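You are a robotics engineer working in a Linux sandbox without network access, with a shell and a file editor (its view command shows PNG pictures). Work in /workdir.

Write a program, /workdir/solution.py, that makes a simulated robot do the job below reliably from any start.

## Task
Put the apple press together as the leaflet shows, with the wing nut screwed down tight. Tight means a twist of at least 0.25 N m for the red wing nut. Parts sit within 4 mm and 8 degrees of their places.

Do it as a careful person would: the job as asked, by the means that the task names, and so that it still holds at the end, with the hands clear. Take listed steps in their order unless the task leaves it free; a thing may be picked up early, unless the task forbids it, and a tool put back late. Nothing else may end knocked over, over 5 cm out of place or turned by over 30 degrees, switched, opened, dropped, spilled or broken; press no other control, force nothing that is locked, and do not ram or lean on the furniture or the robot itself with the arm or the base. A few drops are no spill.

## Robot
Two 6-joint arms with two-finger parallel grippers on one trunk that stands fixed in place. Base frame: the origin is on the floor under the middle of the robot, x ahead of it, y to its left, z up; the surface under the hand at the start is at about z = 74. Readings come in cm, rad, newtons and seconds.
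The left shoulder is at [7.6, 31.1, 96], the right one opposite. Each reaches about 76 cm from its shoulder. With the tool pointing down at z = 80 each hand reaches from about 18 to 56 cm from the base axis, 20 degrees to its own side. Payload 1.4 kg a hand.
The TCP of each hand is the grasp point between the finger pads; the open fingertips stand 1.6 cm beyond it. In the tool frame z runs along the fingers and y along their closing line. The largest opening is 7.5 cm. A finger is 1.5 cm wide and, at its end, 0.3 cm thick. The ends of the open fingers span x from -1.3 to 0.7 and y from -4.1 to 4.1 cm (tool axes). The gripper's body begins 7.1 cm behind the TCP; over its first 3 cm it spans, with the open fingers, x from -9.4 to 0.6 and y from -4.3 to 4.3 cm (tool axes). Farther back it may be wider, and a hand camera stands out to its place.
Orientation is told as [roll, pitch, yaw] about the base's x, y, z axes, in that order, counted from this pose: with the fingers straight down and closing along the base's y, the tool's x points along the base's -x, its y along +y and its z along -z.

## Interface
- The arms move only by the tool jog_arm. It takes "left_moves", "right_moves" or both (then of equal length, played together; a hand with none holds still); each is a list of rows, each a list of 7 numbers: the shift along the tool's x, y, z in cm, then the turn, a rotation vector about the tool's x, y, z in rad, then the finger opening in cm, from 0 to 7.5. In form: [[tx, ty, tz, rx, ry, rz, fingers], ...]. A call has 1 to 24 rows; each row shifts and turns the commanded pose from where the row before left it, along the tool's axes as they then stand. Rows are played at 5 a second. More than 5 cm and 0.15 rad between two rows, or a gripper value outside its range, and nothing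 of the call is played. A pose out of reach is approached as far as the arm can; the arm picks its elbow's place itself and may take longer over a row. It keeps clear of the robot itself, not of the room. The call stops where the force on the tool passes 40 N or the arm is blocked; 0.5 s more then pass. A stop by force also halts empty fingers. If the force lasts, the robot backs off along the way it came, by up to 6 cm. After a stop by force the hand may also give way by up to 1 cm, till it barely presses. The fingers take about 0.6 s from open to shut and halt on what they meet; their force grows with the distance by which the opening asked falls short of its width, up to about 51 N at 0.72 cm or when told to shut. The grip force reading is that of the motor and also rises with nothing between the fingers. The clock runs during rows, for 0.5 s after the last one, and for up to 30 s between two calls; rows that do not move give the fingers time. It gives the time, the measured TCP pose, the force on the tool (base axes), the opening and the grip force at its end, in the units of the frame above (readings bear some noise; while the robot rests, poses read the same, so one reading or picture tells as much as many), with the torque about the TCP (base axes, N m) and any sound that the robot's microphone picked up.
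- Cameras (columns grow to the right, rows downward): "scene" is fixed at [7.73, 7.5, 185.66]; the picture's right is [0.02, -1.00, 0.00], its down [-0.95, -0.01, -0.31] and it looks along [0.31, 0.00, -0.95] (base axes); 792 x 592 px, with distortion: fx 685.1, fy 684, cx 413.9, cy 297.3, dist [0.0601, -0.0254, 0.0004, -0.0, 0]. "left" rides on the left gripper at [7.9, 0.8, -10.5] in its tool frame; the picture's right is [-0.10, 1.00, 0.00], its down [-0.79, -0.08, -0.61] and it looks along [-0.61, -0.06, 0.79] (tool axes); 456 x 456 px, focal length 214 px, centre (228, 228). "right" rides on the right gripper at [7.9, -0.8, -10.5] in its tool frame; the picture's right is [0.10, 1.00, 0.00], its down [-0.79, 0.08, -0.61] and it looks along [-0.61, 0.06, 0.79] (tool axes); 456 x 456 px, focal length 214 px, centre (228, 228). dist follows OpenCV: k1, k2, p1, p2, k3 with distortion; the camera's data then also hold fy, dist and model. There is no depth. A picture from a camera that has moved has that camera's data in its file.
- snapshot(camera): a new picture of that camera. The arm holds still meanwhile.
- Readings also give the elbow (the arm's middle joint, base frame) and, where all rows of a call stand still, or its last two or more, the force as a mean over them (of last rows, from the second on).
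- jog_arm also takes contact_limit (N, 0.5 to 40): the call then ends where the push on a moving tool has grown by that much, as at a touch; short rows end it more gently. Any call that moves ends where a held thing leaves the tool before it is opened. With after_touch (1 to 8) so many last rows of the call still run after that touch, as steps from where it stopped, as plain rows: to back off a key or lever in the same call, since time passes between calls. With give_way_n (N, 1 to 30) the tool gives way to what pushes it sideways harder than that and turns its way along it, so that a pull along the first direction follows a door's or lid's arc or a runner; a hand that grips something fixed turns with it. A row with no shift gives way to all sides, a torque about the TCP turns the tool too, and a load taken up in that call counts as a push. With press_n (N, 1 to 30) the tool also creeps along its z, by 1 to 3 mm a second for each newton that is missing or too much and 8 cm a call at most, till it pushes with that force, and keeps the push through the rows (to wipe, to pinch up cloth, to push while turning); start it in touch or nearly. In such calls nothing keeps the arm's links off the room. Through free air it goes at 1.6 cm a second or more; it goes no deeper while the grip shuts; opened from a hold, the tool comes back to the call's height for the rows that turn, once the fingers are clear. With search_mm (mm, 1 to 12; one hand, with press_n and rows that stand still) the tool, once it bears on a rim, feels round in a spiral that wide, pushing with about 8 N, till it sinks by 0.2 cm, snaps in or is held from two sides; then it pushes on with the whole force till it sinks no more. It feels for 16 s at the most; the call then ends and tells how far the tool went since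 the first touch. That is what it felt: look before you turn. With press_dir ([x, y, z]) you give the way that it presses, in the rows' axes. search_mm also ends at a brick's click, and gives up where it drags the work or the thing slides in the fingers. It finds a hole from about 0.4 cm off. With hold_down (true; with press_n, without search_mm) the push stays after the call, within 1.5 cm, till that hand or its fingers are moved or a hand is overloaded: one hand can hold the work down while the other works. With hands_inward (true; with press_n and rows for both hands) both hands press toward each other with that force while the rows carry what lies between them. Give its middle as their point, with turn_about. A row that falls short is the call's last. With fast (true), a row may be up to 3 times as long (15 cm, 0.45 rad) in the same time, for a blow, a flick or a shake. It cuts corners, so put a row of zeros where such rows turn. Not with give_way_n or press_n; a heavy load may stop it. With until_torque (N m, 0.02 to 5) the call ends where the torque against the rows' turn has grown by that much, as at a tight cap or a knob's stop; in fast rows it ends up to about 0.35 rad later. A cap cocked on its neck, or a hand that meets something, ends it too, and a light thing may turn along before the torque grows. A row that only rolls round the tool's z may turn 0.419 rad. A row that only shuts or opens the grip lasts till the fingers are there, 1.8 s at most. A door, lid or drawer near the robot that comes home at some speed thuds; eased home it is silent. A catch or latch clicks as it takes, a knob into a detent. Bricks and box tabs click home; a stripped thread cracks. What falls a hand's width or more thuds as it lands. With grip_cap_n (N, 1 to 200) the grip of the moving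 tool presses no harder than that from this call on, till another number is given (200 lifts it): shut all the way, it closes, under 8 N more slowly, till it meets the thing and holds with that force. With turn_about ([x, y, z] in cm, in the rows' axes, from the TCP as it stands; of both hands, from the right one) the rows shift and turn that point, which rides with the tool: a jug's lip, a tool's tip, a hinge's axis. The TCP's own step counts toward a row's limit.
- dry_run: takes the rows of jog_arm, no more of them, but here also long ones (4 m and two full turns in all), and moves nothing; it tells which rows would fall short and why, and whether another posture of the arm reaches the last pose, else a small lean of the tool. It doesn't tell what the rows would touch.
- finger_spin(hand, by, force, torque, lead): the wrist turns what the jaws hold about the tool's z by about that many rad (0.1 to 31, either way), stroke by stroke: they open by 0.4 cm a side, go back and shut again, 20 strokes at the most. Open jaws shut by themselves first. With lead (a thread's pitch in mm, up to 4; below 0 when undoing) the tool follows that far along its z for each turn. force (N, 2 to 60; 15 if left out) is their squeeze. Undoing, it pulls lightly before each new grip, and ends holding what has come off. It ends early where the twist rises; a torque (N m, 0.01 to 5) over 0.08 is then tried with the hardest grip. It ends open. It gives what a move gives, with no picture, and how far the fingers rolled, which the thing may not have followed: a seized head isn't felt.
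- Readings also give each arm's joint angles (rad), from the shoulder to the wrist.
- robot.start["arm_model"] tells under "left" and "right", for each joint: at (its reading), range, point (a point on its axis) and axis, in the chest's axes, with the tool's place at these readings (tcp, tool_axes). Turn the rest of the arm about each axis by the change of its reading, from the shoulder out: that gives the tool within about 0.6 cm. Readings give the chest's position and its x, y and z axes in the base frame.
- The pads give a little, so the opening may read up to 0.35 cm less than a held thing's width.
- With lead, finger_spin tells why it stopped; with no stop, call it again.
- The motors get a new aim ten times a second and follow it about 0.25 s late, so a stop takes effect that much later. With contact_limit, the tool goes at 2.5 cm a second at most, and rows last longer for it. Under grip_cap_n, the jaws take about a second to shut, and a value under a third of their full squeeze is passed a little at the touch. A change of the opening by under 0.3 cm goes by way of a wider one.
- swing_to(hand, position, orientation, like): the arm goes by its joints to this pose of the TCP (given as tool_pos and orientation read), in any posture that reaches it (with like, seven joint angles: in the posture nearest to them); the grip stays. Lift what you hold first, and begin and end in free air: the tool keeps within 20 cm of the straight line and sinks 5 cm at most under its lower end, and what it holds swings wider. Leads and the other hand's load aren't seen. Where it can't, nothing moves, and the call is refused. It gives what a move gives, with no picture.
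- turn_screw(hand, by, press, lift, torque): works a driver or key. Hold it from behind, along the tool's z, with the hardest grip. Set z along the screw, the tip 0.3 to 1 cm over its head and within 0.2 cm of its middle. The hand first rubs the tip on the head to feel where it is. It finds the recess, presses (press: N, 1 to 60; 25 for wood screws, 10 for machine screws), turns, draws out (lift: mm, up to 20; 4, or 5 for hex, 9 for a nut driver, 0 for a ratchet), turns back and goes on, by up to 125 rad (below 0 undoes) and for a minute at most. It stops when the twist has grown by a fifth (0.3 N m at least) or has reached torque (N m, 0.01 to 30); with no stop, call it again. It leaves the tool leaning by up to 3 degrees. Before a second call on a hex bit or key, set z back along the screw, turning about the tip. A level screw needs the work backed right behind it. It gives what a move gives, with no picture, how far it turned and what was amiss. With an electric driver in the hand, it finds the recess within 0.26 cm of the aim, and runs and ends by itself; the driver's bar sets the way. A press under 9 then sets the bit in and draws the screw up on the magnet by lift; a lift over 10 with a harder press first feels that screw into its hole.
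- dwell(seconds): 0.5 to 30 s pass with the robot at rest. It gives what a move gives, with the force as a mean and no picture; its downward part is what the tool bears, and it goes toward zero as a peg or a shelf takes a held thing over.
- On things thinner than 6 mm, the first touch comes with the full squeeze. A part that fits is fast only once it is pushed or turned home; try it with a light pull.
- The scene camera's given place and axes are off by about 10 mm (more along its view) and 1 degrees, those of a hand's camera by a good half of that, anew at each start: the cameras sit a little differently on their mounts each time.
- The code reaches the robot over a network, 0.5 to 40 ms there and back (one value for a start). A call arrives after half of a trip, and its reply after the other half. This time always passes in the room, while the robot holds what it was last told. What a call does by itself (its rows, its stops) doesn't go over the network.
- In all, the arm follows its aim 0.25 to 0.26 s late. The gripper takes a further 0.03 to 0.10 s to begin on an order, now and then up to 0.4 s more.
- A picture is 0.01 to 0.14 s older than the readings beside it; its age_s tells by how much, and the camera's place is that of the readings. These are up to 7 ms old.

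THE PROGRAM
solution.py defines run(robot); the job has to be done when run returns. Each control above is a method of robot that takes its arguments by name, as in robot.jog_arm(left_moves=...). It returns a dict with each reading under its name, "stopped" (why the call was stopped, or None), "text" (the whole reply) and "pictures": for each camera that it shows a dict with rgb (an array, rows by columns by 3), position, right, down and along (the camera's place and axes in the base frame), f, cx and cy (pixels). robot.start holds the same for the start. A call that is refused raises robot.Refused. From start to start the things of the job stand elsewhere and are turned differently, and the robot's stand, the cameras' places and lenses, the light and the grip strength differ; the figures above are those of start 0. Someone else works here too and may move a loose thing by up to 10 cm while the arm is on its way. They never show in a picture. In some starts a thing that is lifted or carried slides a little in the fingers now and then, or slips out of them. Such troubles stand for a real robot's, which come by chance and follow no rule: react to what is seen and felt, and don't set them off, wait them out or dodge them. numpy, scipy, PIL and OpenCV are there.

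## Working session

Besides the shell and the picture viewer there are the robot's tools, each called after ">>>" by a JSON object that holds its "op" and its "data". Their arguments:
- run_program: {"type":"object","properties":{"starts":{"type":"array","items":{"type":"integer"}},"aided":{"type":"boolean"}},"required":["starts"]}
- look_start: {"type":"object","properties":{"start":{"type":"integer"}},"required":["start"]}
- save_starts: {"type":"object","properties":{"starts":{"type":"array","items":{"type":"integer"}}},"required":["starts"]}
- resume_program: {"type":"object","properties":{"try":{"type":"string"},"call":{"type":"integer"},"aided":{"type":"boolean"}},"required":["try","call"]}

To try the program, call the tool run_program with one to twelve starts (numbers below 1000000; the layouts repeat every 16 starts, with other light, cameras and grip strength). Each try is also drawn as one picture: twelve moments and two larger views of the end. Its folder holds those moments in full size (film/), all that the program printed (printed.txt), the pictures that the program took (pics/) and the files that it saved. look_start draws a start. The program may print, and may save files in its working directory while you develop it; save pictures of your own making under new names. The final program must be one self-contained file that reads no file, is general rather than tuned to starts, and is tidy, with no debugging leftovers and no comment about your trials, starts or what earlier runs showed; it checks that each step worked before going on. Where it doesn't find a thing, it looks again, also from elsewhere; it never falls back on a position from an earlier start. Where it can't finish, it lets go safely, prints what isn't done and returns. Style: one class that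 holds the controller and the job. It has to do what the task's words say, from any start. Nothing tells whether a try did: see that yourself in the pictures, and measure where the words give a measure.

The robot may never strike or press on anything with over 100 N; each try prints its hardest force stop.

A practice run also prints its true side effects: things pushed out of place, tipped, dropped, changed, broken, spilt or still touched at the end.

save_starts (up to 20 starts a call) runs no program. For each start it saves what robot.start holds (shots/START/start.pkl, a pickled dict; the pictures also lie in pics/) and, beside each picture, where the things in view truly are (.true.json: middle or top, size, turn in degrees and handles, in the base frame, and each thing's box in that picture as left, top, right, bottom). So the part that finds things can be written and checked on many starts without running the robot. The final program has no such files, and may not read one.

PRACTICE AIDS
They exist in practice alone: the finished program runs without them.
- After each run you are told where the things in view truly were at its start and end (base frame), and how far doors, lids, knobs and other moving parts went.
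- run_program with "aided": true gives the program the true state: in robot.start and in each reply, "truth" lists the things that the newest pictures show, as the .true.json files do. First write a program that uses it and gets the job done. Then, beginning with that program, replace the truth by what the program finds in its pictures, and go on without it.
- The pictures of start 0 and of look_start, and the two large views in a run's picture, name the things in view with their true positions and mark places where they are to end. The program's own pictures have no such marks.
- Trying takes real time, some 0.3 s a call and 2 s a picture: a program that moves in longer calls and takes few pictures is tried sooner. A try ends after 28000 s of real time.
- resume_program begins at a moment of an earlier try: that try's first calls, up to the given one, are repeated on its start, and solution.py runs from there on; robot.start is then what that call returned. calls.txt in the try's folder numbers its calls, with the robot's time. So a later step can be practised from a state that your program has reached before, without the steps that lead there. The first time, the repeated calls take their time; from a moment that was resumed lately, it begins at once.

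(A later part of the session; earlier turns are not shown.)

```bash
cd /workdir && awk 'length>120' src/*.py | head; wc -l src/*.py solution.py; cat build.sh; ls
```

```text
   350 src/a_geo.py
   528 src/b_vis.py
   546 src/c_job.py
   537 src/d_job.py
     9 src/z_run.py
  1970 solution.py
  3940 total
#!/bin/bash
# build.sh [experiment]  -> solution.py
cd /workdir
if [ -z "$1" ]; then cat src/a_geo.py src/b_vis.py src/c_job.py src/d_job.py src/z_run.py > solution.py
else cat src/a_geo.py src/b_vis.py src/c_job.py src/d_job.py dev.py $1 > solution.py; fi
python3 -m py_compile solution.py
__pycache__
an1.py
b1.pkl
b1.py
b2.py
b3.py
b4.py
bases.json
build.sh
c1.py
cp.py
crop.py
dbg.py
dev.py
drop.py
e.py
e1.py
e2.py
e3.py
ed.py
ev.sh
ev2.sh
f1.py
head.py
hl.py
kin.py
kin2.py
ld.py
lib0.py
mont.py
o1.txt
o2.txt
o_new.txt
o_old.txt
p1.py
p2.py
pics
pix.pkl
plot.py
runs
shots
sol_off.py
solution.py
src
src_v1
src_v2
src_v3
src_v4
src_v5
src_v6
src_v7
start0
t1.py
t10.py
t10o.py
t11.py
t12.py
t13.py
t14.py
t15.py
t16.py
t17.py
t18.py
t19.py
t2.py
t20.py
t21.py
t22.py
t23.py
t24.py
t25.py
t26.py
t27.py
t28.py
t29.py
t3.py
t30.py
t31.py
t32.py
t33.py
t34.py
t35.py
t36.py
t37.py
t38.py
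t39.py
t4.py
t5.py
t6.py
t7.py
t8.py
t9.py
v
vis0.py
x1.py
x10.py
x11.py
x12.py
x13.py
x14.py
x15.py
x16.py
x2.py
x3.py
x4.py
x5.py
x6.py
x7.py
x8.py
x9.py
```

```bash
cd /workdir && cp -r src src_v8 && cat src/a_geo.py
```

```text
"""Builds the apple press: ten staves, hoop, plate, two spacers, collar and wing nut.

Lengths are in cm and angles in rad, in the robot's base frame. Poses are 4 x 4 matrices.
"""
from collections import Counter
from itertools import product
from types import SimpleNamespace

import cv2
import numpy as np
from scipy.linalg import block_diag
from scipy.ndimage import uniform_filter
from scipy.sparse.csgraph import dijkstra
from scipy.spatial.transform import Rotation

HANDS = ("left", "right")
SIDE = {"left": 1.0, "right": -1.0}
OTHER = {"left": "right", "right": "left"}
UP = np.array([0.0, 0.0, 1.0])
DEG = np.pi / 180

# The press. Heights hold for a table top at TABLE.
TABLE = 74.0
FLOOR, RING_TOP, RIM_TOP, SPINDLE_TOP = 78.0, 79.6, 79.4, 91.75
SOCKET_RADIUS, TRAY_RADIUS, SPINDLE_RADIUS = 5.8, 9.9, 0.6
STAVE = np.array([0.6, 1.4, 5.0])
RACK, RACK_FLOOR = np.array([10.5, 5.6, 1.4]), 75.0
NUT_START, NUT_SEAT, PITCH = 91.52, 90.5, 0.175

# The arm.
UPPER, FORE, FORE_BEND = 26.4, np.hypot(24.5, 6.0), np.arctan2(6.0, 24.5)
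JOINT_LOW = np.array([-2.5, -1.536, 0.24, -1.536, -1.536, -2.059])
JOINT_HIGH = np.array([2.5, 2.059, 3.054, 1.536, 1.536, 2.059])
OPEN = 7.5


# ---------------------------------------------------------------- poses and kinematics

def turn(axis, angle):
    """Rotation matrix about one coordinate axis."""
    c, s = np.cos(angle), np.sin(angle)
    i, j = (axis + 1) % 3, (axis + 2) % 3
    matrix = np.eye(3)
    matrix[i, i], matrix[i, j], matrix[j, i], matrix[j, j] = c, -s, s, c
    return matrix


def pose(position=(0, 0, 0), rotation=None):
    matrix = np.eye(4)
    matrix[:3, 3] = position
    if rotation is not None:
        matrix[:3, :3] = rotation
    return matrix


def upright(x, y, z, yaw=0.0):
    return pose((x, y, z), turn(2, yaw))


def inverse(frame):
    return pose(-frame[:3, :3].T @ frame[:3, 3], frame[:3, :3].T)


def carry(frame, points):
    return np.asarray(points, float) @ frame[:3, :3].T + frame[:3, 3]


def shifted(frame, shift):
    return pose(frame[:3, 3] + shift, frame[:3, :3])


def small(step):
    """Pose made of a shift and a rotation vector."""
    return pose(step[:3], cv2.Rodrigues(np.array(step[3:6], float))[0])


def steps(frame):
    """The shift and the rotation vector of a pose."""
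    return np.r_[frame[:3, 3], Rotation.from_matrix(frame[:3, :3]).as_rotvec()]


def nudged(frame, step):
    """The frame shifted, and turned about its own origin, in the base's axes."""
    return pose(frame[:3, 3] + step[:3], small(step)[:3, :3] @ frame[:3, :3])


def nudge_between(frame, other):
    return steps(pose(other[:3, 3] - frame[:3, 3], other[:3, :3] @ frame[:3, :3].T))


def unit(vectors):
    return vectors / (np.linalg.norm(vectors, axis=-1, keepdims=True) + 1e-9)


def yaw_of(frame):
    return np.arctan2(frame[1, 0], frame[0, 0])


def lean_of(frame):
    return np.arccos(np.clip(frame[2, 2], -1, 1))


def wrap(angle, period=2 * np.pi):
    return (angle + period / 2) % period - period / 2


def bearing(hand, point):
    """The direction of a point from the arm's shoulder."""
    return np.arctan2(point[1] - 30.0 * SIDE[hand], point[0] - 6.0)


def tool(position, heading, tilt):
    """Tool pose with a level closing line; the fingers tilt from straight down toward the heading."""
    return pose(position, turn(2, heading) @ turn(1, np.pi - tilt))


def chain(hand, q):
    """The tool's pose, and points along the arm, at joint angles q."""
    rotation = turn(2, q[0])
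    shoulder = np.array([6.0, 30.0 * SIDE[hand], 96.0]) + 2.0 * rotation[:, 0]
    rotation = rotation @ turn(1, q[1])
    elbow = shoulder + UPPER * rotation[:, 2]
    rotation = rotation @ turn(1, q[2] - np.pi / 2)
    wrist = elbow + rotation @ [24.5, 0, 6.0]
    rotation = rotation @ turn(1, q[3])
    cross = wrist + 7.4 * rotation[:, 0]
    motor = cross + 6.0 * rotation[:, 2]
    rotation = rotation @ turn(2, q[4]) @ turn(0, q[5])
    frame = pose(cross + rotation @ [16.63, 0, -4.4], rotation @ turn(1, np.pi / 2))
    return frame, np.array([shoulder, elbow, wrist, motor])


def forward(hand, q):
    return chain(hand, q)[0]


def joints(hand, frame):
    """Joint angles for a tool pose, and how many cm of reach are left."""
    x, y, z = frame[:3, :3].T
    cross = frame[:3, 3] - 16.63 * z - 4.4 * x - [6.0, 30.0 * SIDE[hand], 96.0]
    swing = np.arctan2(cross[1], cross[0])
    out = np.array([np.cos(swing), np.sin(swing), 0.0])
    yaw = np.arcsin(np.clip(out[0] * z[1] - out[1] * z[0], -1, 1))
    pitch = np.arctan2(-z[2], z @ out)
    axis = np.sin(pitch) * out + np.cos(pitch) * UP
    far, high = cross @ out - 2.0 - 7.4 * np.cos(pitch), cross[2] + 7.4 * np.sin(pitch)
    spare = UPPER + FORE - np.hypot(far, high)
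    span = np.clip(np.hypot(far, high), 2.0, UPPER + FORE - 1e-6)
    lift = np.pi / 2 - np.arctan2(high, far) - np.arccos((UPPER**2 + span**2 - FORE**2) / (2 * UPPER * span))
    elbow = np.pi + FORE_BEND - np.arccos((UPPER**2 + FORE**2 - span**2) / (2 * UPPER * FORE))
    q = np.array([swing, lift, elbow, wrap(pitch - lift - elbow + np.pi / 2), yaw, np.arctan2(y @ axis, -x @ axis)])
    return q, spare


def ease(hand, frame):
    """Positive where a pose lies well inside the arm's range; 1 and more is comfortable."""
    q, spare = joints(hand, frame)
    limits = min((q - JOINT_LOW).min(), (JOINT_HIGH - q).min(), 1.35 - abs(q[4]))
    return min((spare - 0.5) / 2.0, (limits - 0.07) / 0.15)


# ---------------------------------------------------------------- solids and clearance

def box(frame, half, tint=(0, 0, 0)):
    """A box. Its tint is a mix of red, green and blue that is higher on it than around it."""
    return SimpleNamespace(frame=frame, half=np.asarray(half, float), bore=None, tint=tint)


def prism(frame, profile, half_thickness, tint=(0, 0, 0)):
    """A convex profile in the frame's x and z, drawn out along y. For clearances it counts as its box."""
    profile = np.insert(np.array(profile, float), 1, 0, axis=1)
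    middle = (profile.max(0) + profile.min(0)) / 2
    solid = box(frame @ pose(middle), profile.max(0) - middle + [0, half_thickness, 0], tint)
    solid.profile = profile - middle
    return solid


def faces(solid):
    """The corners of a box's or prism's profile and its planes: one from each corner on, and the two ends."""
    corners = getattr(solid, "profile", solid.half * [(1, 0, 1), (1, 0, -1), (-1, 0, -1), (-1, 0, 1)])
    normals = (np.roll(corners, -1, 0) - corners)[:, ::-1] * [-1, 0, 1]
    normals = normals / np.linalg.norm(normals, axis=1, keepdims=True)
    ends = [(0, side, 0, -solid.half[1]) for side in (1, -1)]
    return corners, np.vstack([np.c_[normals, -(normals * corners).sum(1)], ends])


def tube(frame, radius, low, high, bore=0.0, tint=(0, 0, 0)):
    """A cylinder along the frame's z, with a bore."""
    return SimpleNamespace(frame=frame @ pose((0, 0, (low + high) / 2)),
                           half=np.array([radius, radius, (high - low) / 2]), bore=bore, tint=tint)


def rod(start, end, radius):
    along = (end - start) / np.linalg.norm(end - start)
    rotation = turn(2, np.arctan2(along[1], along[0])) @ turn(1, np.arccos(along[2]))
    return tube(pose(start, rotation), radius, -0.6 * radius, np.linalg.norm(end - start) + 0.6 * radius)


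def put(frame, solids):
    return [SimpleNamespace(**{**vars(solid), "frame": frame @ solid.frame}) for solid in solids]


def distance(solid, points):
    """Signed distance of points from a solid."""
    local = (points - solid.frame[:3, 3]) @ solid.frame[:3, :3]
    if solid.bore is None:
        over = np.abs(local) - solid.half
    else:
        radius = np.hypot(local[:, 0], local[:, 1])
        side = np.maximum(radius - solid.half[0], solid.bore - radius if solid.bore else -np.inf)
        over = np.stack([side, np.abs(local[:, 2]) - solid.half[2]], 1)
    return np.sqrt((np.maximum(over, 0) ** 2).sum(1)) + np.minimum(over.max(1), 0)


def skin(solid, spacing=0.9):
    """Balls (x, y, z, radius) on the surface of a solid."""
    ticks = [np.linspace(-h, h, int(np.ceil(2 * h / spacing)) + 1) for h in solid.half]
    if solid.bore is None:
        points = np.array(list(product(*ticks)))
        points = points[(np.abs(points) > solid.half - 1e-6).any(1)]
    else:
        points = np.array([(r * np.cos(a), r * np.sin(a), z) for r in {solid.half[0], solid.bore} - {0}
                           for a in np.linspace(0, 2 * np.pi, int(2 * np.pi * r / spacing) + 4) for z in ticks[2]])
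    return np.c_[carry(solid.frame, points), np.zeros(len(points))]


def finger_section(z):
    """The back edge and the thickness of a finger at height z of the tool."""
    back = np.interp(z, [-6.3, -5.7, -5.0, -4.0, -2.2, 0.0, 1.6], [-9.5, -9.5, -7.0, -5.0, -3.2, -1.55, -0.45])
    return back, np.interp(z, [-5.0, -3.0, -1.2, 0.0, 1.6], [2.45, 1.6, 0.8, 0.6, 0.3])


def gripper_balls():
    """Balls on one shut finger and on the rest of the hand, in the tool frame."""
    finger = []
    for z in np.linspace(1.6, -6.3, 13):
        back, thick = finger_section(z)
        finger += [(x, y, z, 0.0) for x in np.linspace(back, 0.7, int((0.7 - back) / 0.9) + 2) for y in (0, thick)]
    body = skin(box(pose((-4.4, 0, -7.8)), (5.05, 4.3, 1.5)), 1.1)
    rest = [(-4.3, 0, z, 3.1) for z in (-11, -13.5, -16, -18.5)] + [(x, 0, -12.5, 0.9) for x in range(-1, 8)]
    return np.array(finger), np.vstack([body, rest, [(8.7, 0, -12.2, 2.3), (7.9, 0, -10.8, 1.3)]])


FINGER_BALLS, BODY_BALLS = gripper_balls()
FINGERS = box(pose((-1.5, 0, -2.3)), (2.5, 4.6, 4))


def hand_balls(opening):
    finger = FINGER_BALLS + [0, opening / 2, 0, 0]
    return np.vstack([finger, finger * [1, -1, 1, 1], BODY_BALLS])


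def placed(frame, balls):
    return np.c_[carry(frame, balls[:, :3]), balls[:, 3]]


def gaps(balls, solids, enough=3.0):
    """The gap between the balls and each solid, told up to `enough`."""
    points, result = balls[:, :3], np.full(len(solids), float(enough))
    low, high = (points - balls[:, 3:]).min(0), (points + balls[:, 3:]).max(0)
    for k, solid in enumerate(solids):
        middle, extent = solid.frame[:3, 3], np.abs(solid.frame[:3, :3]) @ solid.half + enough
        if (middle - extent < high).all() and (middle + extent > low).all():
            result[k] = min(enough, (distance(solid, points) - balls[:, 3]).min())
    return result


def gap(balls, solids, enough=3.0):
    return gaps(balls, solids, enough).min(initial=enough)


def arm_balls(hand, frame, balls):
    """Balls on the forearm and the wrist, and the given ones on the tool, for a pose of the tool."""
    _, elbow, wrist, motor = chain(hand, joints(hand, frame)[0])[1]
    links = np.vstack([np.linspace(elbow, wrist, 6), np.linspace(wrist, motor, 3)])
    return np.vstack([placed(frame, balls), np.c_[links, np.full(len(links), 4.0)]])


def arm_solids(hand, frame):
    """An arm without its fingers."""
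    points = chain(hand, joints(hand, frame)[0])[1]
    links = [rod(start, end, 4.5) for start, end in zip(points, points[1:])]
    return links + put(frame, [box(pose((-4.4, 0, -7.8)), (5.2, 5.5, 1.8)), tube(pose((-4.3, 0, 0)), 3.3, -21, -8),
                               box(pose((4.5, 0, -12.2)), (6, 1.9, 1.9))])


def route(hand, start, goal, balls, solids, lowly, random):
    """The corners of a way of the tool that keeps clear of the solids, or None. `lowly` is the cost of going high."""
    def room(frame):
        return gap(arm_balls(hand, frame, balls), solids, 5.0)

    def spare(frame):
        if ease(hand, frame) < least:
            return -1.0
        needed = [own + 0.25 * max(0, np.linalg.norm(frame[:3, 3] - end) - 1) for end, own in ends]
        return room(frame) - min(2.5, *needed)

    def clear(first, second):
        change = nudge_between(first, second)
        length, part = np.linalg.norm(change[:3]) + 20 * np.linalg.norm(change[3:]) + 1e-6, 0.0
        while part < 1:
            left = spare(nudged(first, part * change))
            if left < 0:
                return False
            part += max(left, 0.7) / length
        return True

    ends = [(frame[:3, 3], room(frame) - 0.15) for frame in (start, goal)]
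    least = min(0, ease(hand, start), ease(hand, goal)) - 0.1
    low, postures = min(start[2, 3], goal[2, 3]), [joints(hand, frame)[0] for frame in (start, goal)]
    line = [nudged(start, part * nudge_between(start, goal)) for part in np.linspace(0, 1, 6)]
    fresh = [shifted(frame, (low + height - frame[2, 3]) * UP) for frame in line for height in (2.5, 6, 10, 14, 18, 23)]
    fresh += [shifted(frame, height * UP) for frame in (start, goal) for height in (1.5, 4)]
    fresh += [forward(hand, q) for q in np.linspace(*postures, 5)[1:-1]]
    corners, verdicts = [start, goal], {}
    for width in (0.2, 0.4, 0.7, 1.0):
        corners += [frame for frame in fresh if spare(frame) > 0]
        points = np.array(corners)[:, :3, 3]
        turns = Rotation.from_matrix(np.array(corners)[:, :3, :3]).as_quat()
        angles = 2 * np.arccos(np.minimum(np.abs(turns @ turns.T), 1))
        lengths = np.linalg.norm(points[:, None] - points, axis=2) + 15 * angles
        lengths = 1 + lengths * (1 + lowly * np.maximum((points[:, 2:] + points[:, 2]) / 2 - low, 0))
        for _ in range(200):
            for (a, b), verdict in verdicts.items():
                lengths[a, b] = lengths[b, a] = lengths[a, b] if verdict else np.inf
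            before, way = dijkstra(lengths, indices=1, return_predecessors=True)[1], [0]
            if before[0] < 0:
                break
            while way[-1] != 1:
                way.append(before[way[-1]])
            for leg in zip(way, way[1:]):
                if leg not in verdicts:
                    verdicts[leg] = clear(*(corners[k] for k in leg))
                if not verdicts[leg]:
                    break
            else:
                return [corners[k] for k in way]
        drawn = postures[0] + random.uniform(-0.1, 1.1, (50, 1)) * (postures[1] - postures[0])
        fresh = [forward(hand, q) for q in drawn + width * random.standard_normal((50, 6))]
    return None


def paced(corners):
    """Poses along a way, one to a row, closer together near its ends."""
    legs = [nudge_between(first, second) for first, second in zip(corners, corners[1:])]
    marks = np.cumsum([0] + [max(np.linalg.norm(leg[:3]) / 2.6, np.linalg.norm(leg[3:]) / 0.085, 1e-3) for leg in legs])
    rows = np.arange(1, int(marks[-1]) + 6)
    strides = np.minimum(np.minimum(rows, rows[::-1]), 4)
    parts = np.interp(marks[-1] * strides.cumsum() / strides.sum(), marks, np.arange(len(marks))) * (1 - 1e-9)
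    return [nudged(corners[int(part)], part % 1 * legs[int(part)]) for part in parts]
```

```bash
cd /workdir && cat src/b_vis.py
```

```text
# ---------------------------------------------------------------- pictures

EDGE_BIAS = 0.25  # pixels by which all edges of a thing may show too far in or out


def view_of(picture):
    left, _, right = np.linalg.svd(np.array([picture["right"], picture["down"], picture["along"]]).T)
    given = pose(picture["position"], left @ right)
    return SimpleNamespace(given=given, frame=given, rgb=np.asarray(picture["rgb"], np.float32)[..., :3],
                           focal=np.array([picture["f"], picture.get("fy", picture["f"])]),
                           centre=np.array([picture["cx"], picture["cy"]]) - 0.5, dist=picture.get("dist"))


def project(view, points):
    local = (points - view.frame[:3, 3]) @ view.frame[:3, :3]
    flat = np.clip(local[..., :2] / np.maximum(local[..., 2:], 1e-3), -3, 3)
    if view.dist is not None:
        k1, k2, p1, p2, k3 = view.dist
        x, y = flat[..., 0], flat[..., 1]
        r = np.minimum(x * x + y * y, 1.5)
        scale = 1 + r * (k1 + r * (k2 + r * k3))
        flat = np.stack([x * scale + 2 * p1 * x * y + p2 * (r + 2 * x * x),
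                         y * scale + p1 * (r + 2 * y * y) + 2 * p2 * x * y], -1)
    return view.centre + view.focal * flat


def in_picture(view, pixels, border=4):
    return ((pixels > border) & (pixels < np.array(view.rgb.shape[1::-1]) - 1 - border)).all(-1)


def sample(image, pixels):
    pixels = pixels.astype(np.float32)
    return cv2.remap(image, pixels[..., 0], pixels[..., 1], cv2.INTER_CUBIC, borderMode=cv2.BORDER_REPLICATE)


def hides(solid, eye, points, margin=0.1):
    """Which points the solid hides from the eye."""
    start = carry(inverse(solid.frame), eye)
    ray = (points - eye) @ solid.frame[:3, :3]
    near, far = np.zeros(len(ray)), 1 - 0.1 / np.linalg.norm(ray, axis=1)
    if solid.bore is None:
        planes = solid.planes if hasattr(solid, "planes") else faces(solid)[1]
    else:
        planes = np.array([[0, 0, 1, -solid.half[2]], [0, 0, -1, -solid.half[2]]])
        a, b = (ray[:, :2] ** 2).sum(1) + 1e-9, ray[:, :2] @ start[:2]
        square = b * b - a * (start[:2] @ start[:2] - (solid.half[0] + margin) ** 2)
        root = np.sqrt(np.maximum(square, 0))
        near, far = np.maximum(near, (-b - root) / a), np.minimum(far, (root - b) / a)
    rate = ray @ planes[:, :3].T
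    crossing = (margin - planes[:, :3] @ start - planes[:, 3]) / np.where(np.abs(rate) < 1e-9, 1e-9, rate)
    near = np.maximum(near, np.where(rate <= -1e-9, crossing, -np.inf).max(1))
    far = np.minimum(far, np.where(rate > -1e-9, crossing, np.inf).min(1))
    hit = near < far
    if solid.bore:
        ends = [np.linalg.norm(start[:2] + t[:, None] * ray[:, :2], axis=1) for t in (near, far)]
        hit &= np.maximum(*ends) > solid.bore - margin
    return hit


def hidden(solids, eye, points, margin=0.1):
    covered = np.zeros(len(points), bool)
    for solid in solids:
        covered |= hides(solid, eye, points, margin)
    return covered


def shown(view, points, screens):
    """Which points lie in a picture with nothing in front of them."""
    eye = view.frame[:3, 3]
    seen = in_picture(view, project(view, points)) & ((points - eye) @ view.frame[:3, 2] > 1)
    seen[seen] = ~hidden(screens, eye, points[seen], 0.2)
    return seen


def hand_screens(frame, opening):
    """A hand's body and fingers, as they stand in a camera's way."""
    screens = [box(frame @ pose((-4.3, 0, -7.9)), (5.3, 4.4 + opening / 4, 1.9)),
               tube(frame @ pose((-4.3, 0, 0)), 3.2, -20, -8)]
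    for side in (1, -1):
        finger = box(frame @ pose((0, side * opening / 2, 0)), (0, 0, 0))
        finger.planes = np.array([[1, 0, 0.06, -1.0], [0, -side, 0, 0], [0, 0, 1, -1.6], [0, 0, -1, -7],
                                  [-0.81, 0, 0.586, -1.32], [0, 0.95 * side, 0.3, -0.85]])
        screens.append(finger)
    return screens


# An edge sample is a row of: point, tangent, way into the thing, tint (all zero: any change of colour).

def line_edges(start, end, inward, tint, spacing):
    start, end = np.asarray(start, float), np.asarray(end, float)
    length = np.linalg.norm(end - start)
    count = max(3, int(length / spacing))
    along = np.linspace(0.22, length - 0.22, count)[:, None] / length
    return np.c_[start + along * (end - start), np.tile(np.r_[(end - start) / length, inward, tint], (count, 1))]


def circle_edges(radius, z, inward, tint, spacing):
    angle = np.linspace(0, 2 * np.pi, max(20, int(2 * np.pi * radius / spacing)), endpoint=False)
    out = np.c_[np.cos(angle), np.sin(angle), 0 * angle]
    return np.c_[radius * out + z * UP, np.cross(UP, out), inward * -out, np.tile(tint, (len(out), 1))]


def box_edges(solid, eye, spacing):
    corners, planes = faces(solid)
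    sides, across, lines, found = planes[:-2, :3], solid.half * [0, 1, 0], [], []
    for k, corner in enumerate(corners):
        lines.append((corner - across, corner + across, sides[k - 1], sides[k]))
        lines += [(corner + way * across, corners[k + 1 - len(corners)] + way * across, sides[k], np.array([0, way, 0]))
                  for way in (1, -1)]
    for start, end, first, second in lines:
        sight = (eye - (start + end) / 2) / np.linalg.norm(eye - (start + end) / 2)
        least, most = sorted([sight @ first, sight @ second])
        if np.linalg.norm(end - start) > 0.55 and most > 0 and (least <= 0 or least > 0.12 and first @ second < 0.3):
            inward, tint = (-(first + second), solid.tint) if least <= 0 else (first - second, (0, 0, 0))
            found.append(line_edges(start, end, inward, tint, spacing))
    return found


def tube_edges(solid, eye, spacing):
    radius, high = solid.half[0], solid.half[2]
    found = []
    for end in (1, -1):
        rim = circle_edges(radius, end * high, 1, solid.tint, spacing)
        wall_seen = ((rim[:, :3] - eye) * rim[:, 6:9]).sum(1) > 0
        face_seen = end * eye[2] > high
        rim[:, 8] = -end
        if face_seen:
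            rim[wall_seen, 8], rim[wall_seen, 9:] = end, 0
            if solid.bore:
                found.append(circle_edges(solid.bore, end * high, -1, (0, 0, 0), spacing))
        found.append(rim[wall_seen | face_seen])
    away = np.hypot(eye[0], eye[1])
    if away > radius and high > 0.3:
        for side in (1, -1):
            out = turn(2, np.arctan2(eye[1], eye[0]) + side * np.arccos(radius / away))[:, 0]
            found.append(line_edges(radius * out - high * UP, radius * out + high * UP, -out, solid.tint, spacing))
    return found


def moved_edges(frame, edges):
    rotation = frame[:3, :3].T
    return np.c_[carry(frame, edges[:, :3]), edges[:, 3:6] @ rotation, edges[:, 6:9] @ rotation, edges[:, 9:]]


def outline(solids, eye, spacing=0.45):
    """Samples of the edges that solids show to the eye."""
    found = []
    for solid in solids:
        maker = box_edges if solid.bore is None else tube_edges
        parts = maker(solid, carry(inverse(solid.frame), eye), spacing)
        edges = moved_edges(solid.frame, np.vstack(parts + [np.zeros((0, 12))]))
        found.append(edges[~hidden([other for other in solids if other is not solid], eye, edges[:, :3], 0.04)])
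    return np.vstack(found)


def traced(view, frame, shape, screens):
    """The visible edges of a shape: pixels, inward normals, tints and how the pixels follow a nudge."""
    eye = view.frame[:3, 3]
    edges = moved_edges(frame, shape(carry(inverse(frame), eye)))
    edges = edges[in_picture(view, project(view, edges[:, :3])) & ~hidden(screens, eye, edges[:, :3], 0.15)]
    points = edges[:, :3]
    pixels = project(view, points)
    slope = np.stack([project(view, points + 0.01 * axis) - pixels for axis in np.eye(3)], -1) / 0.01
    tangent, inward = (np.einsum("nij,nj->ni", slope, edges[:, k:k + 3]) for k in (3, 6))
    normal = tangent[:, ::-1] * [-1, 1] / (np.linalg.norm(tangent, axis=1, keepdims=True) + 1e-9)
    normal *= np.where((normal * inward).sum(1) < 0, -1, 1)[:, None]
    follow = np.concatenate([slope, np.cross((points - frame[:3, 3])[:, None], slope)], -1)
    return pixels, normal, edges[:, 9:], follow


def edge_offsets(view, pixels, normal, tint, reach):
    """How far along its normal the picture's edge lies from each sample, and how strong it is."""
    ticks = np.arange(-reach - 0.75, reach + 0.76, 0.25)
    line = pixels[:, None] + ticks[:, None] * normal[:, None]
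    across = normal[:, None, ::-1] * [-1, 1]
    profile = sum(sample(view.rgb, line + k * across) for k in (-1, 0, 1)) / 3
    change = profile[:, 4:] - profile[:, :-4]
    size = np.linalg.norm(change, axis=2) / np.sqrt(3)
    signed = (change * tint[:, None]).sum(2)
    strength = np.where(tint.any(1)[:, None], np.clip(2 * signed, 0, size), size)
    strength = strength * 100 / (profile.mean((1, 2))[:, None] + 50)
    before, here, after = strength[:, :-2], strength[:, 1:-1], strength[:, 2:]
    ticks = ticks[3:-3]
    merit = np.where((here > before) & (here >= after), np.sqrt(here) * np.exp(-0.7 * (ticks / reach) ** 2), 0)
    pick = np.arange(len(pixels)), merit.argmax(1)
    bend = np.minimum(before[pick] - 2 * here[pick] + after[pick], -1e-6)
    offset = ticks[pick[1]] + 0.125 * np.clip((before[pick] - after[pick]) / bend, -1, 1)
    return offset, np.where(merit[pick] > 0, here[pick], 0)


def rough_nudges(view, pixels, normal, tint, follow, doubt, random):
    """The nudges within the doubt that lay the samples best on the picture's edges."""
    soft = cv2.GaussianBlur(view.rgb, (0, 0), 1.1)
    scale = 100 / 8 / (cv2.blur(soft.mean(2), (9, 9))[..., None] + 50)
    slopes = np.concatenate([cv2.Sobel(soft, -1, 1, 0) * scale, cv2.Sobel(soft, -1, 0, 1) * scale], 2)
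    slopes = (slopes / (np.linalg.norm(slopes, axis=2, keepdims=True) + 4.0)).reshape(-1, 6)
    some = random.permutation(len(pixels))[:160]
    pixels, normal, tint, follow = pixels[some], normal[some].astype(np.float32), tint[some], follow[some]
    signed, tint = tint.any(1), (tint / (np.linalg.norm(tint, axis=1, keepdims=True) + 1e-9)).astype(np.float32)
    root, (rows, columns) = np.linalg.cholesky(doubt), view.rgb.shape[:2]
    motion = (follow @ root).reshape(-1, 6)

    def merit(draws):
        at = np.rint(pixels + (draws @ motion.T).reshape(len(draws), -1, 2)).astype(np.int32)
        found = slopes[np.clip(at[..., 1], 0, rows - 1) * columns + np.clip(at[..., 0], 0, columns - 1)]
        across = found[..., :3] * normal[:, :1] + found[..., 3:] * normal[:, 1:]
        size = np.sqrt((across**2).sum(2))
        size -= 0.7 * np.sqrt(np.maximum((found**2).sum(2) - size**2, 0))
        agreement = np.where(signed, np.minimum(3 * (across * tint).sum(2), size), size)
        return np.maximum(agreement, -0.1).mean(1) - 0.003 * (draws**2).sum(1)

    spread, axes = np.linalg.eigh(motion.T @ motion / len(pixels))
    spread = np.sqrt(np.maximum(spread, 1e-9))
    count = int(np.clip(12 * np.maximum(spread / 1.2, 1).prod(), 200, 9000))
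    draws = np.vstack([np.zeros(6), 1.25 * random.standard_normal((count, 6))])
    merits = np.concatenate([merit(draws[k:k + 1000]) for k in range(0, len(draws), 1000)])
    for keep, width in ((40, 2.0), (24, 1.4), (16, 1.0), (10, 0.7), (6, 0.5)):
        best = np.argsort(-merits)[:keep]
        draws, merits = draws[best], merits[best]
        trials = draws[:, None] + (random.standard_normal((keep, 40, 6)) * np.minimum(0.5, width / spread)) @ axes.T
        trials[:, 0] = draws
        results = merit(trials.reshape(-1, 6)).reshape(keep, -1)
        draws, merits = trials[np.arange(keep), results.argmax(1)], results.max(1)
    return draws[np.argsort(-merits)[:2]] @ root.T


def fit(view, frame, shape, doubt, screens=()):
    """Finds a shape near a pose whose nudge has the covariance `doubt`.

    Gives the pose, what doubt is left, and the share of the visible samples that lie on an edge.
    """
    best = SimpleNamespace(frame=frame, doubt=doubt, share=0.0, count=0, merit=-np.inf)
    trace = traced(view, frame, shape, screens)
    if len(trace[0]) < 12:
        return best
    firmness = np.linalg.inv(doubt)
    for step in [*rough_nudges(view, *trace, doubt, np.random.default_rng(0)), np.zeros(6)]:
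        for reach in (3.0, 2.0, 1.5, 1.25, 1.25):
            pixels, normal, tint, follow = traced(view, nudged(frame, step), shape, screens)
            if len(pixels) < 12:
                break
            offset, strength = edge_offsets(view, pixels, normal, tint, reach)
            slope, change = np.c_[np.einsum("ni,nij->nj", normal, follow), np.ones(len(pixels))], np.zeros(7)
            for _ in range(4):
                miss = offset - slope @ change
                weight = 3.0 * strength**2 / (strength**2 + 36) / (1 + (3.0 * miss / reach) ** 2) ** 2
                left = np.linalg.inv(block_diag(firmness, EDGE_BIAS**-2) + slope.T @ (weight[:, None] * slope))
                change = left @ (slope.T @ (weight * offset) - np.r_[firmness @ step, 0])
            step = step + change[:6]
        else:
            good = strength**2 / (strength**2 + 9) * np.exp(-((offset - slope @ change) / 0.7) ** 2)
            merit = good.sum() / (len(good) + 20) - 0.003 * (step @ firmness @ step + (change[6] / EDGE_BIAS) ** 2)
            if merit > best.merit:
                best = SimpleNamespace(frame=nudged(frame, step), doubt=left[:6, :6], share=good.mean(),
                                       count=len(good), merit=merit)
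    return best


def spread(shift, lean, axes=np.eye(3), pivot=(0, 0, 0)):
    """Covariance of a nudge, from the deviations of its shift and of its turn about a pivot, along given axes."""
    both = np.kron(np.eye(2), axes)
    both[:3, 3:] = np.cross(pivot, axes.T).T
    return both @ np.diag(np.r_[np.broadcast_to(shift, 3), np.broadcast_to(lean, 3)] ** 2) @ both.T


# ---------------------------------------------------------------- the parts

def inner_points(solids, count=80):
    points = np.random.default_rng(0).uniform(-7.5, 7.5, (100000, 3))
    return points[np.min([distance(solid, points) for solid in solids], 0) < -0.15][:count]


HERE = np.eye(4)
HALF_TURNS = [upright(0, 0, 0, yaw) for yaw in (0, np.pi)]
ALL_TURNS = [upright(0, 0, 0, yaw * DEG) for yaw in range(0, 360, 5)]
RED, REDDISH, WARM, YELLOWISH = (1, -1, 0), (1, 0, 0), (1, 0, -1), (0, 1, -1)
GREENISH, BRIGHT = (-1, 1, 0), (0.33, 0.33, 0.33)
SOCKETS = [upright(0, 0, 0, np.pi / 2 + k * np.pi / 5) @ pose((SOCKET_RADIUS, 0, FLOOR + STAVE[2] - RING_TOP))
           for k in range(10)]
RACK_PLACES = [pose((4.2 * column, 3.0 * row, RACK_FLOOR + STAVE[2] - TABLE))
               for row in (-1, 1) for column in range(-2, 3)]
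SPINDLE = tube(HERE, SPINDLE_RADIUS, FLOOR - RING_TOP, SPINDLE_TOP - RING_TOP)
SPOUT = box(pose((-11, 0, -1.3)), (1.5, 1.8, 1.1))
BASE_SOLIDS = [tube(HERE, TRAY_RADIUS, TABLE - RING_TOP, FLOOR - RING_TOP), tube(HERE, 7.0, -2, 0, 4.8),
               tube(HERE, TRAY_RADIUS, -2, RIM_TOP - RING_TOP, 9.5), SPOUT, SPINDLE]
RACK_SOLID = box(pose((0, 0, RACK[2])), RACK, YELLOWISH)
LEAFLET = box(pose(rotation=turn(1, 0.51)) @ pose((0, 0, 15.1)), (0.05, 21.0, 15.1), BRIGHT)
WING = [(1.15, 1.87), (1.96, 3.0), (2.68, 3.0), (3.0, 2.75), (3.0, 1.65), (2.06, 0.53), (1.15, 0.42)]
FIXTURES = ("base", "leaflet", "rack")
SOLIDS = {
    "base": BASE_SOLIDS,
    "leaflet": [LEAFLET],
    "rack": [RACK_SOLID],
    "stave": [box(HERE, STAVE - 0.02)],
    "hoop": [tube(HERE, 7.1, 0, 1.9, 4.75)],
    "plate": [tube(HERE, 4.5, 0, 1.8, 0.65, WARM), tube(HERE, 2.0, 1.8, 4.3, 0.65)],
    "spacer": [tube(HERE, 2.6, 0, 3.5, 0.65, WARM)],
    "collar": [tube(HERE, 1.8, 0, 1.2, 0.65, YELLOWISH)],
    "nut": [tube(HERE, 1.25, 0.08, 1.85, 0.6, RED), *(prism(turned, WING, 0.35, RED) for turned in HALF_TURNS)],
}
SKINS = {kind: np.vstack([skin(solid) for solid in solids]) for kind, solids in SOLIDS.items() if kind not in FIXTURES}
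BODIES = {kind: inner_points(SOLIDS[kind][:1 if kind == "plate" else None]) for kind in SKINS}  # of the part's colour
# What turns a part into itself: about its axis, and end for end.
TURNS = {kind: HALF_TURNS if kind in ("stave", "nut") else ALL_TURNS for kind in SKINS}
FLIPS = {kind: pose(2 * SOLIDS[kind][0].frame[:3, 3], turn(0, np.pi)) for kind in ("stave", "hoop", "spacer", "collar")}


def place(kind, frame, mouth, play=0.4):
    """Where a part goes, in the base's frame, the height over it at which it enters, and how far off it may sit."""
    return SimpleNamespace(kind=kind, frame=frame, mouth=mouth, play=play)


PLACES = [place("stave", socket, RING_TOP - FLOOR, 0.5) for socket in SOCKETS]
PLACES += [place("hoop", pose((0, 0, 86.35 - RING_TOP)), 1.65)]
STACK = [("plate", FLOOR), ("spacer", 82.3), ("spacer", 85.8), ("collar", 89.3), ("nut", NUT_START)]
PLACES += [place(kind, pose((0, 0, seat - RING_TOP)), SPINDLE_TOP - seat) for kind, seat in STACK]


def flat_base_edges():
    """The edges on top of the socket ring and of the tray's rim."""
    wide, side = np.tan(np.pi / 10), []
    for radius, half, way in ((6.8, 6.8 * wide, -1), (4.82, 4.82 * wide, 1), (6.445, 1.44, 1), (5.165, 1.44, -1)):
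        side.append(line_edges((radius, -half, 0), (radius, half, 0), (way, 0, 0), REDDISH, 0.55))
    side += [line_edges((5.25, 1.44 * way, 0), (6.35, 1.44 * way, 0), (0, way, 0), REDDISH, 0.5) for way in (1, -1)]
    ring = [moved_edges(upright(0, 0, 0, yaw_of(socket)), np.vstack(side)) for socket in SOCKETS]
    return np.vstack(ring + [circle_edges(9.5, RIM_TOP - RING_TOP, -1, (0, 1, 0), 0.7)])


FLAT_BASE_EDGES = flat_base_edges()


def base_shape(eye):
    rim = circle_edges(TRAY_RADIUS, RIM_TOP - RING_TOP, 1, GREENISH, 0.5)
    edges = np.vstack([FLAT_BASE_EDGES, rim[((rim[:, :3] - eye) * rim[:, 6:9]).sum(1) < 0]])
    edges = edges[(edges[:, 0] > -9) | (np.abs(edges[:, 1]) > 2.2)]
    return np.vstack([edges[~hides(SPINDLE, eye, edges[:, :3], 0.15)], outline([SPINDLE], eye)])


def shape_of(solids, spacing=0.45):
    return lambda eye: outline(solids, eye, spacing)


# ---------------------------------------------------------------- finding things by colour

CELL = 0.3
GRID = np.dstack(np.meshgrid(np.arange(18, 90, CELL), np.arange(-54, 54, CELL), indexing="ij"))
PATCH = np.dstack(np.meshgrid(*[np.arange(-85, 86) * CELL] * 2, [0.0], indexing="ij")).reshape(-1, 3)
# The height at which a thing shows, the range of its colour and its footprint.
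LOOKS = {
    "base": (79.0, (-9, -9, -9), (-0.2, 9, 9), tube(HERE, TRAY_RADIUS, -1, 1, 6.8)),
    "rack": (76.8, (0.055, -9, -9), (0.2, -0.14, 9), box(HERE, RACK)),
    "stave": (79.0, (0.04, -0.42, -9), (0.135, -0.09, 9), box(HERE, STAVE)),
    "hoop": (75.6, (-0.16, -0.06, -0.3), (-0.035, 0.16, 0.33), tube(HERE, 7.1, -1, 1, 4.75)),
    "plate": (75.2, (0.13, -9, -9), (0.36, -0.15, 9), tube(HERE, 4.5, -1, 1, 2.0)),
    "spacer": (76.0, (0.15, -9, -9), (0.36, -0.15, 9), tube(HERE, 2.6, -1, 1)),
    "collar": (74.8, (-0.03, -9, -9), (0.15, -0.34, 9), tube(HERE, 1.8, -1, 1)),
    "nut": (75.5, (0.38, -9, -9), (9, 9, 9), box(HERE, (2.6, 0.8, 1))),
}
# From the logs of red, green and blue to a redness and a blueness that shade leaves alone, and a brightness.
COLOUR_AXES = np.float32([[1, -0.95, 0], [0, -1.15, 1], [0, 1, 0]])


def colour_match(view, kind, screens):
    """For each pixel, from 1 where it has a thing's colour to -1 where it hasn't, counted from the table's colour."""
    _, low, high, _ = LOOKS[kind]
    colours = np.log(cv2.GaussianBlur(view.rgb, (0, 0), 0.6) + 50) @ COLOUR_AXES.T
    table = np.array(list(product(range(26, 71), range(-44, 45), [TABLE + 0.5])))
    bare = sample(colours, project(view, table)[None])[0][shown(view, table, screens)]
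    bare = bare[(np.abs(bare[:, 0] - 0.3) < 0.27) & (bare[:, 2] > 4.35)]
    if not len(bare):
        return 0 * colours[..., 0]
    colours -= np.median(bare, 0)
    return np.clip((np.minimum(colours - low, high - colours) / [0.02, 0.05, 0.1]).min(2), -1, 1).astype(np.float32)


def colour_map(view, kind, screens):
    """Over a level grid: 1 where the picture has a thing's colour, -1 where it hasn't and 0 where it is screened."""
    points = np.dstack([GRID, np.full(GRID.shape[:2], LOOKS[kind][0])])
    match = sample(colour_match(view, kind, screens), project(view, points))
    return (shown(view, points, screens) * np.sign(match)).astype(np.float32)


def candidates(colours, kind, most=3):
    """Level poses at which a colour map has a patch of the thing's size."""
    height, _, _, footprint = LOOKS[kind]
    seen, match = np.abs(colours), np.maximum(colours, 0)
    yaws = np.arange(0, np.pi, 0.12) if footprint.bore is None else [0.0]
    scores = []
    for yaw in yaws:
        away = distance(footprint, PATCH @ turn(2, yaw)).reshape(171, 171)
        inside, around = (away < 0) / (away < 0).sum(), (np.abs(away - 1.5) < 1) / (np.abs(away - 1.5) < 1).sum()
        covered, visible, spilt = (cv2.filter2D(image, -1, weights, borderType=cv2.BORDER_CONSTANT)
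                                   for image, weights in ((match, inside), (seen, inside), (match, around)))
        scores.append(covered / (0.75 * visible + 0.25) - 0.6 * spilt)
    score, turned, found = np.max(scores, 0), np.argmax(scores, 0), []
    while len(found) < most and score.max() > 0.25:
        at = np.unravel_index(score.argmax(), score.shape)
        found.append(upright(*GRID[at], height, yaws[turned[at]]))
        score[np.linalg.norm(GRID - GRID[at], axis=2) < footprint.half[:2].max() + 1] = 0
    return found


def leaflet_spot(view, base):
    """The level pose beyond the base at which the leaflet's outline best parts a white inside from a darker outside."""
    ticks = np.linspace(-0.9, 0.9, 7)
    rim = np.array([row for way, tick in product((1, -1), ticks)
                    for row in ((0, way, tick, 0, way, 0), (0, tick, way, 0, 0, way))])
    sides = [carry(LEAFLET.frame, rim[:, :3] * LEAFLET.half + 0.7 * way * rim[:, 3:]) for way in (-1, 1)]
    spots = GRID[::3, ::3][(np.abs(GRID[::3, ::3] - base[:2, 3] - [18, 0]) < [10, 28]).all(2)]
    spots, eye = np.c_[spots, np.full(len(spots), TABLE)], view.frame[:3, 3]
    whiteness, best = np.log(cv2.GaussianBlur(view.rgb, (0, 0), 1.0).min(2) + 20), (-np.inf, None)
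    for yaw in np.arange(-0.5, 0.5, 0.04):
        inner, outer = (spots[:, None] + side @ turn(2, yaw).T for side in sides)
        pixels = project(view, inner), project(view, outer)
        seen = in_picture(view, pixels[0]) & in_picture(view, pixels[1]) & ((inner - eye) @ view.frame[:3, 2] > 1)
        score = (seen * np.clip(sample(whiteness, pixels[0]) - sample(whiteness, pixels[1]), -0.1, 0.25)).sum(1)
        best = max(best, (score.max(), upright(*spots[score.argmax()], yaw)), key=lambda found: found[0])
    return best[1]


def on_table(view, frame, height):
    """The level pose at a height that shows where the frame does."""
    eye = view.frame[:3, 3]
    ray = frame[:3, 3] - eye
    return upright(*(eye + ray * (height - eye[2]) / ray[2]), yaw_of(frame))


# ---------------------------------------------------------------- finding a part that has fallen

VOXEL, CORNER, VOXELS = 0.5, np.array([20, -54, TABLE - 0.75]), (132, 216, 44)
RESTING = np.array([turn(axis, angle * np.pi / 2) for axis, angle in ((0, 0), (0, 0), (0, 1), (1, 1), (0, 2))])


def new_tally(solids):
    """A count, over the space on and around the solids, of how far pictures speak for a part's being there."""
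    points = CORNER + VOXEL * np.indices(VOXELS).reshape(3, -1).T
    free = np.min([distance(solid, points) for solid in solids], 0)
    near = (free > 0) & (free < 7)
    return SimpleNamespace(points=points[near], near=near, support=free[near] < 2.5,
                           votes=np.where(near, 0, np.where(free < -0.2, -4, 0)).astype(np.float32))


def vote(tally, view, twins, alike, tabletop):
    """Counts a picture in. The part's colour counts less off the table or on things alike, and least on its twins."""
    seen = shown(view, tally.points, view.screens)
    points, eye = tally.points[seen], view.frame[:3, 3]
    pixels = np.rint(project(view, points)).astype(int)
    votes = view.match[pixels[:, 1], pixels[:, 0]]
    rays = points[votes > 0] - eye
    ends = eye + rays * (TABLE - eye[2]) / np.minimum(rays[:, 2:], -1e-3)
    beyond = np.array([cv2.pointPolygonTest(tabletop, end, True) < -12 for end in ends[:, :2].tolist()], bool)
    doubtful = [hidden(twins, eye, ends, 0.6), beyond | hidden(alike, eye, ends, 0.3)]
    votes[votes > 0] *= np.select(doubtful, [0.1, 0.4], 1)
    tally.votes[np.flatnonzero(tally.near)[seen]] += np.where(votes > 0, votes, 1.5 * votes)


def colour_at(view, kind, frame):
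    """How well a picture has a part's colour where it would show the part at a pose, from -1 to 1."""
    points = carry(frame, BODIES[kind])
    match = sample(view.match, project(view, points)[None])[0][shown(view, points, view.screens)]
    return match.sum() / (len(match) + 1)


def mistaken(view, kind, frame, twins):
    """Whether a part at a pose would show just where one of its twins does."""
    eye = view.frame[:3, 3]
    beyond = eye + 2 * (carry(frame, BODIES[kind]) - eye)
    return any(hides(twin, eye, beyond, 0.5).mean() > 0.8 for twin in twins)


def borne(kind, frame, solids):
    """Whether a part at a pose lies on the solids and not in them, with its middle over what it touches."""
    points = placed(frame, SKINS[kind])[:, :3]
    away, lower, inner = (np.min([distance(solid, some) for solid in solids], 0)
                          for some in (points, points - 0.3 * UP, carry(frame, BODIES[kind])))
    touching = away < 1.0
    if away.min() < -1.0 or (inner < 0).mean() > 0.35 or not (touching & (lower < away - 0.15)).any():
        return False
    footing = cv2.convexHull(points[touching, :2].astype(np.float32))
    return cv2.pointPolygonTest(footing, points.mean(0)[:2].tolist(), True) > -0.8


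def likeliest(tally, centre, reach, tried=()):
    """The best-voted point that could bear a part, near a centre and away from those tried, and its votes."""
    votes = uniform_filter(tally.votes.clip(-0.5, 2).reshape(VOXELS), 3).ravel()[tally.near]
    away = np.linalg.norm((tally.points - centre)[:, :2], axis=1)
    wanted = tally.support & (away < reach)
    for spot in tried:
        wanted &= np.linalg.norm(tally.points - spot, axis=1) > 4
    votes = np.where(wanted, votes / (1 + (away / 30) ** 2), -np.inf)
    return tally.points[votes.argmax()], votes.max()


def guesses(tally, kind, spot, random, most=10):
    """Poses near a spot, unlike each other, in which a part lies low and best fills the well-voted space."""
    def merit(rotations, positions):
        points = positions[..., None, :] + body @ np.swapaxes(rotations, -1, -2)
        cells = np.ravel_multi_index(np.moveaxis(np.rint((points - CORNER) / VOXEL).astype(int), -1, 0), VOXELS, "clip")
        return (tally.votes[cells].clip(-3, 3) - 0.05 * points[..., 2]).mean(-1)

    body, count = BODIES[kind], 12000
    weights = tally.votes[tally.near].clip(1e-3, 3) ** 3 * (np.linalg.norm(tally.points - spot, axis=1) < 4)
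    loose = np.arange(count) % 2 == 0
    yaws = Rotation.from_rotvec(random.uniform(0, 2 * np.pi, (count, 1)) * UP).as_matrix()
    rotations = yaws @ random.choice(RESTING, count)
    rotations[loose] = Rotation.from_quat(random.standard_normal((loose.sum(), 4))).as_matrix()
    positions = random.choice(tally.points, count, p=weights / weights.sum(dtype=float))
    positions = positions - np.einsum("nij,nj->ni", rotations, random.choice(body, count))
    merits = merit(rotations, positions)
    for keep, width in ((400, 1.0), (200, 0.7), (120, 0.5), (120, 0.3)):
        best = np.ravel([np.argsort(np.where(sort, -merits, np.inf))[:keep // 2] for sort in (~loose, loose)])
        rotations, positions, loose = rotations[best], positions[best], loose[best]
        nudges = width * random.standard_normal((keep, 30, 6)) * (np.arange(30) > 0)[:, None]
        nudges[~loose, :, 3:5] = 0
        turns = Rotation.from_rotvec(0.2 * nudges[..., 3:].reshape(-1, 3)).as_matrix().reshape(keep, 30, 3, 3)
        rotations, positions = turns @ rotations[:, None], positions[:, None] + 0.6 * nudges[..., :3]
        merits = merit(rotations, positions)
        pick = np.arange(keep), merits.argmax(1)
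        rotations, positions, merits = rotations[pick], positions[pick], merits[pick]
    found = []
    for k in np.argsort(0.15 * loose - merits):
        frame = pose(positions[k], rotations[k])
        if all(np.min([distance(solid, carry(frame, body)) for solid in put(other, SOLIDS[kind])], 0).max() > 0.35
               for other in found):
            found.append(frame)
    return found[:most]
```

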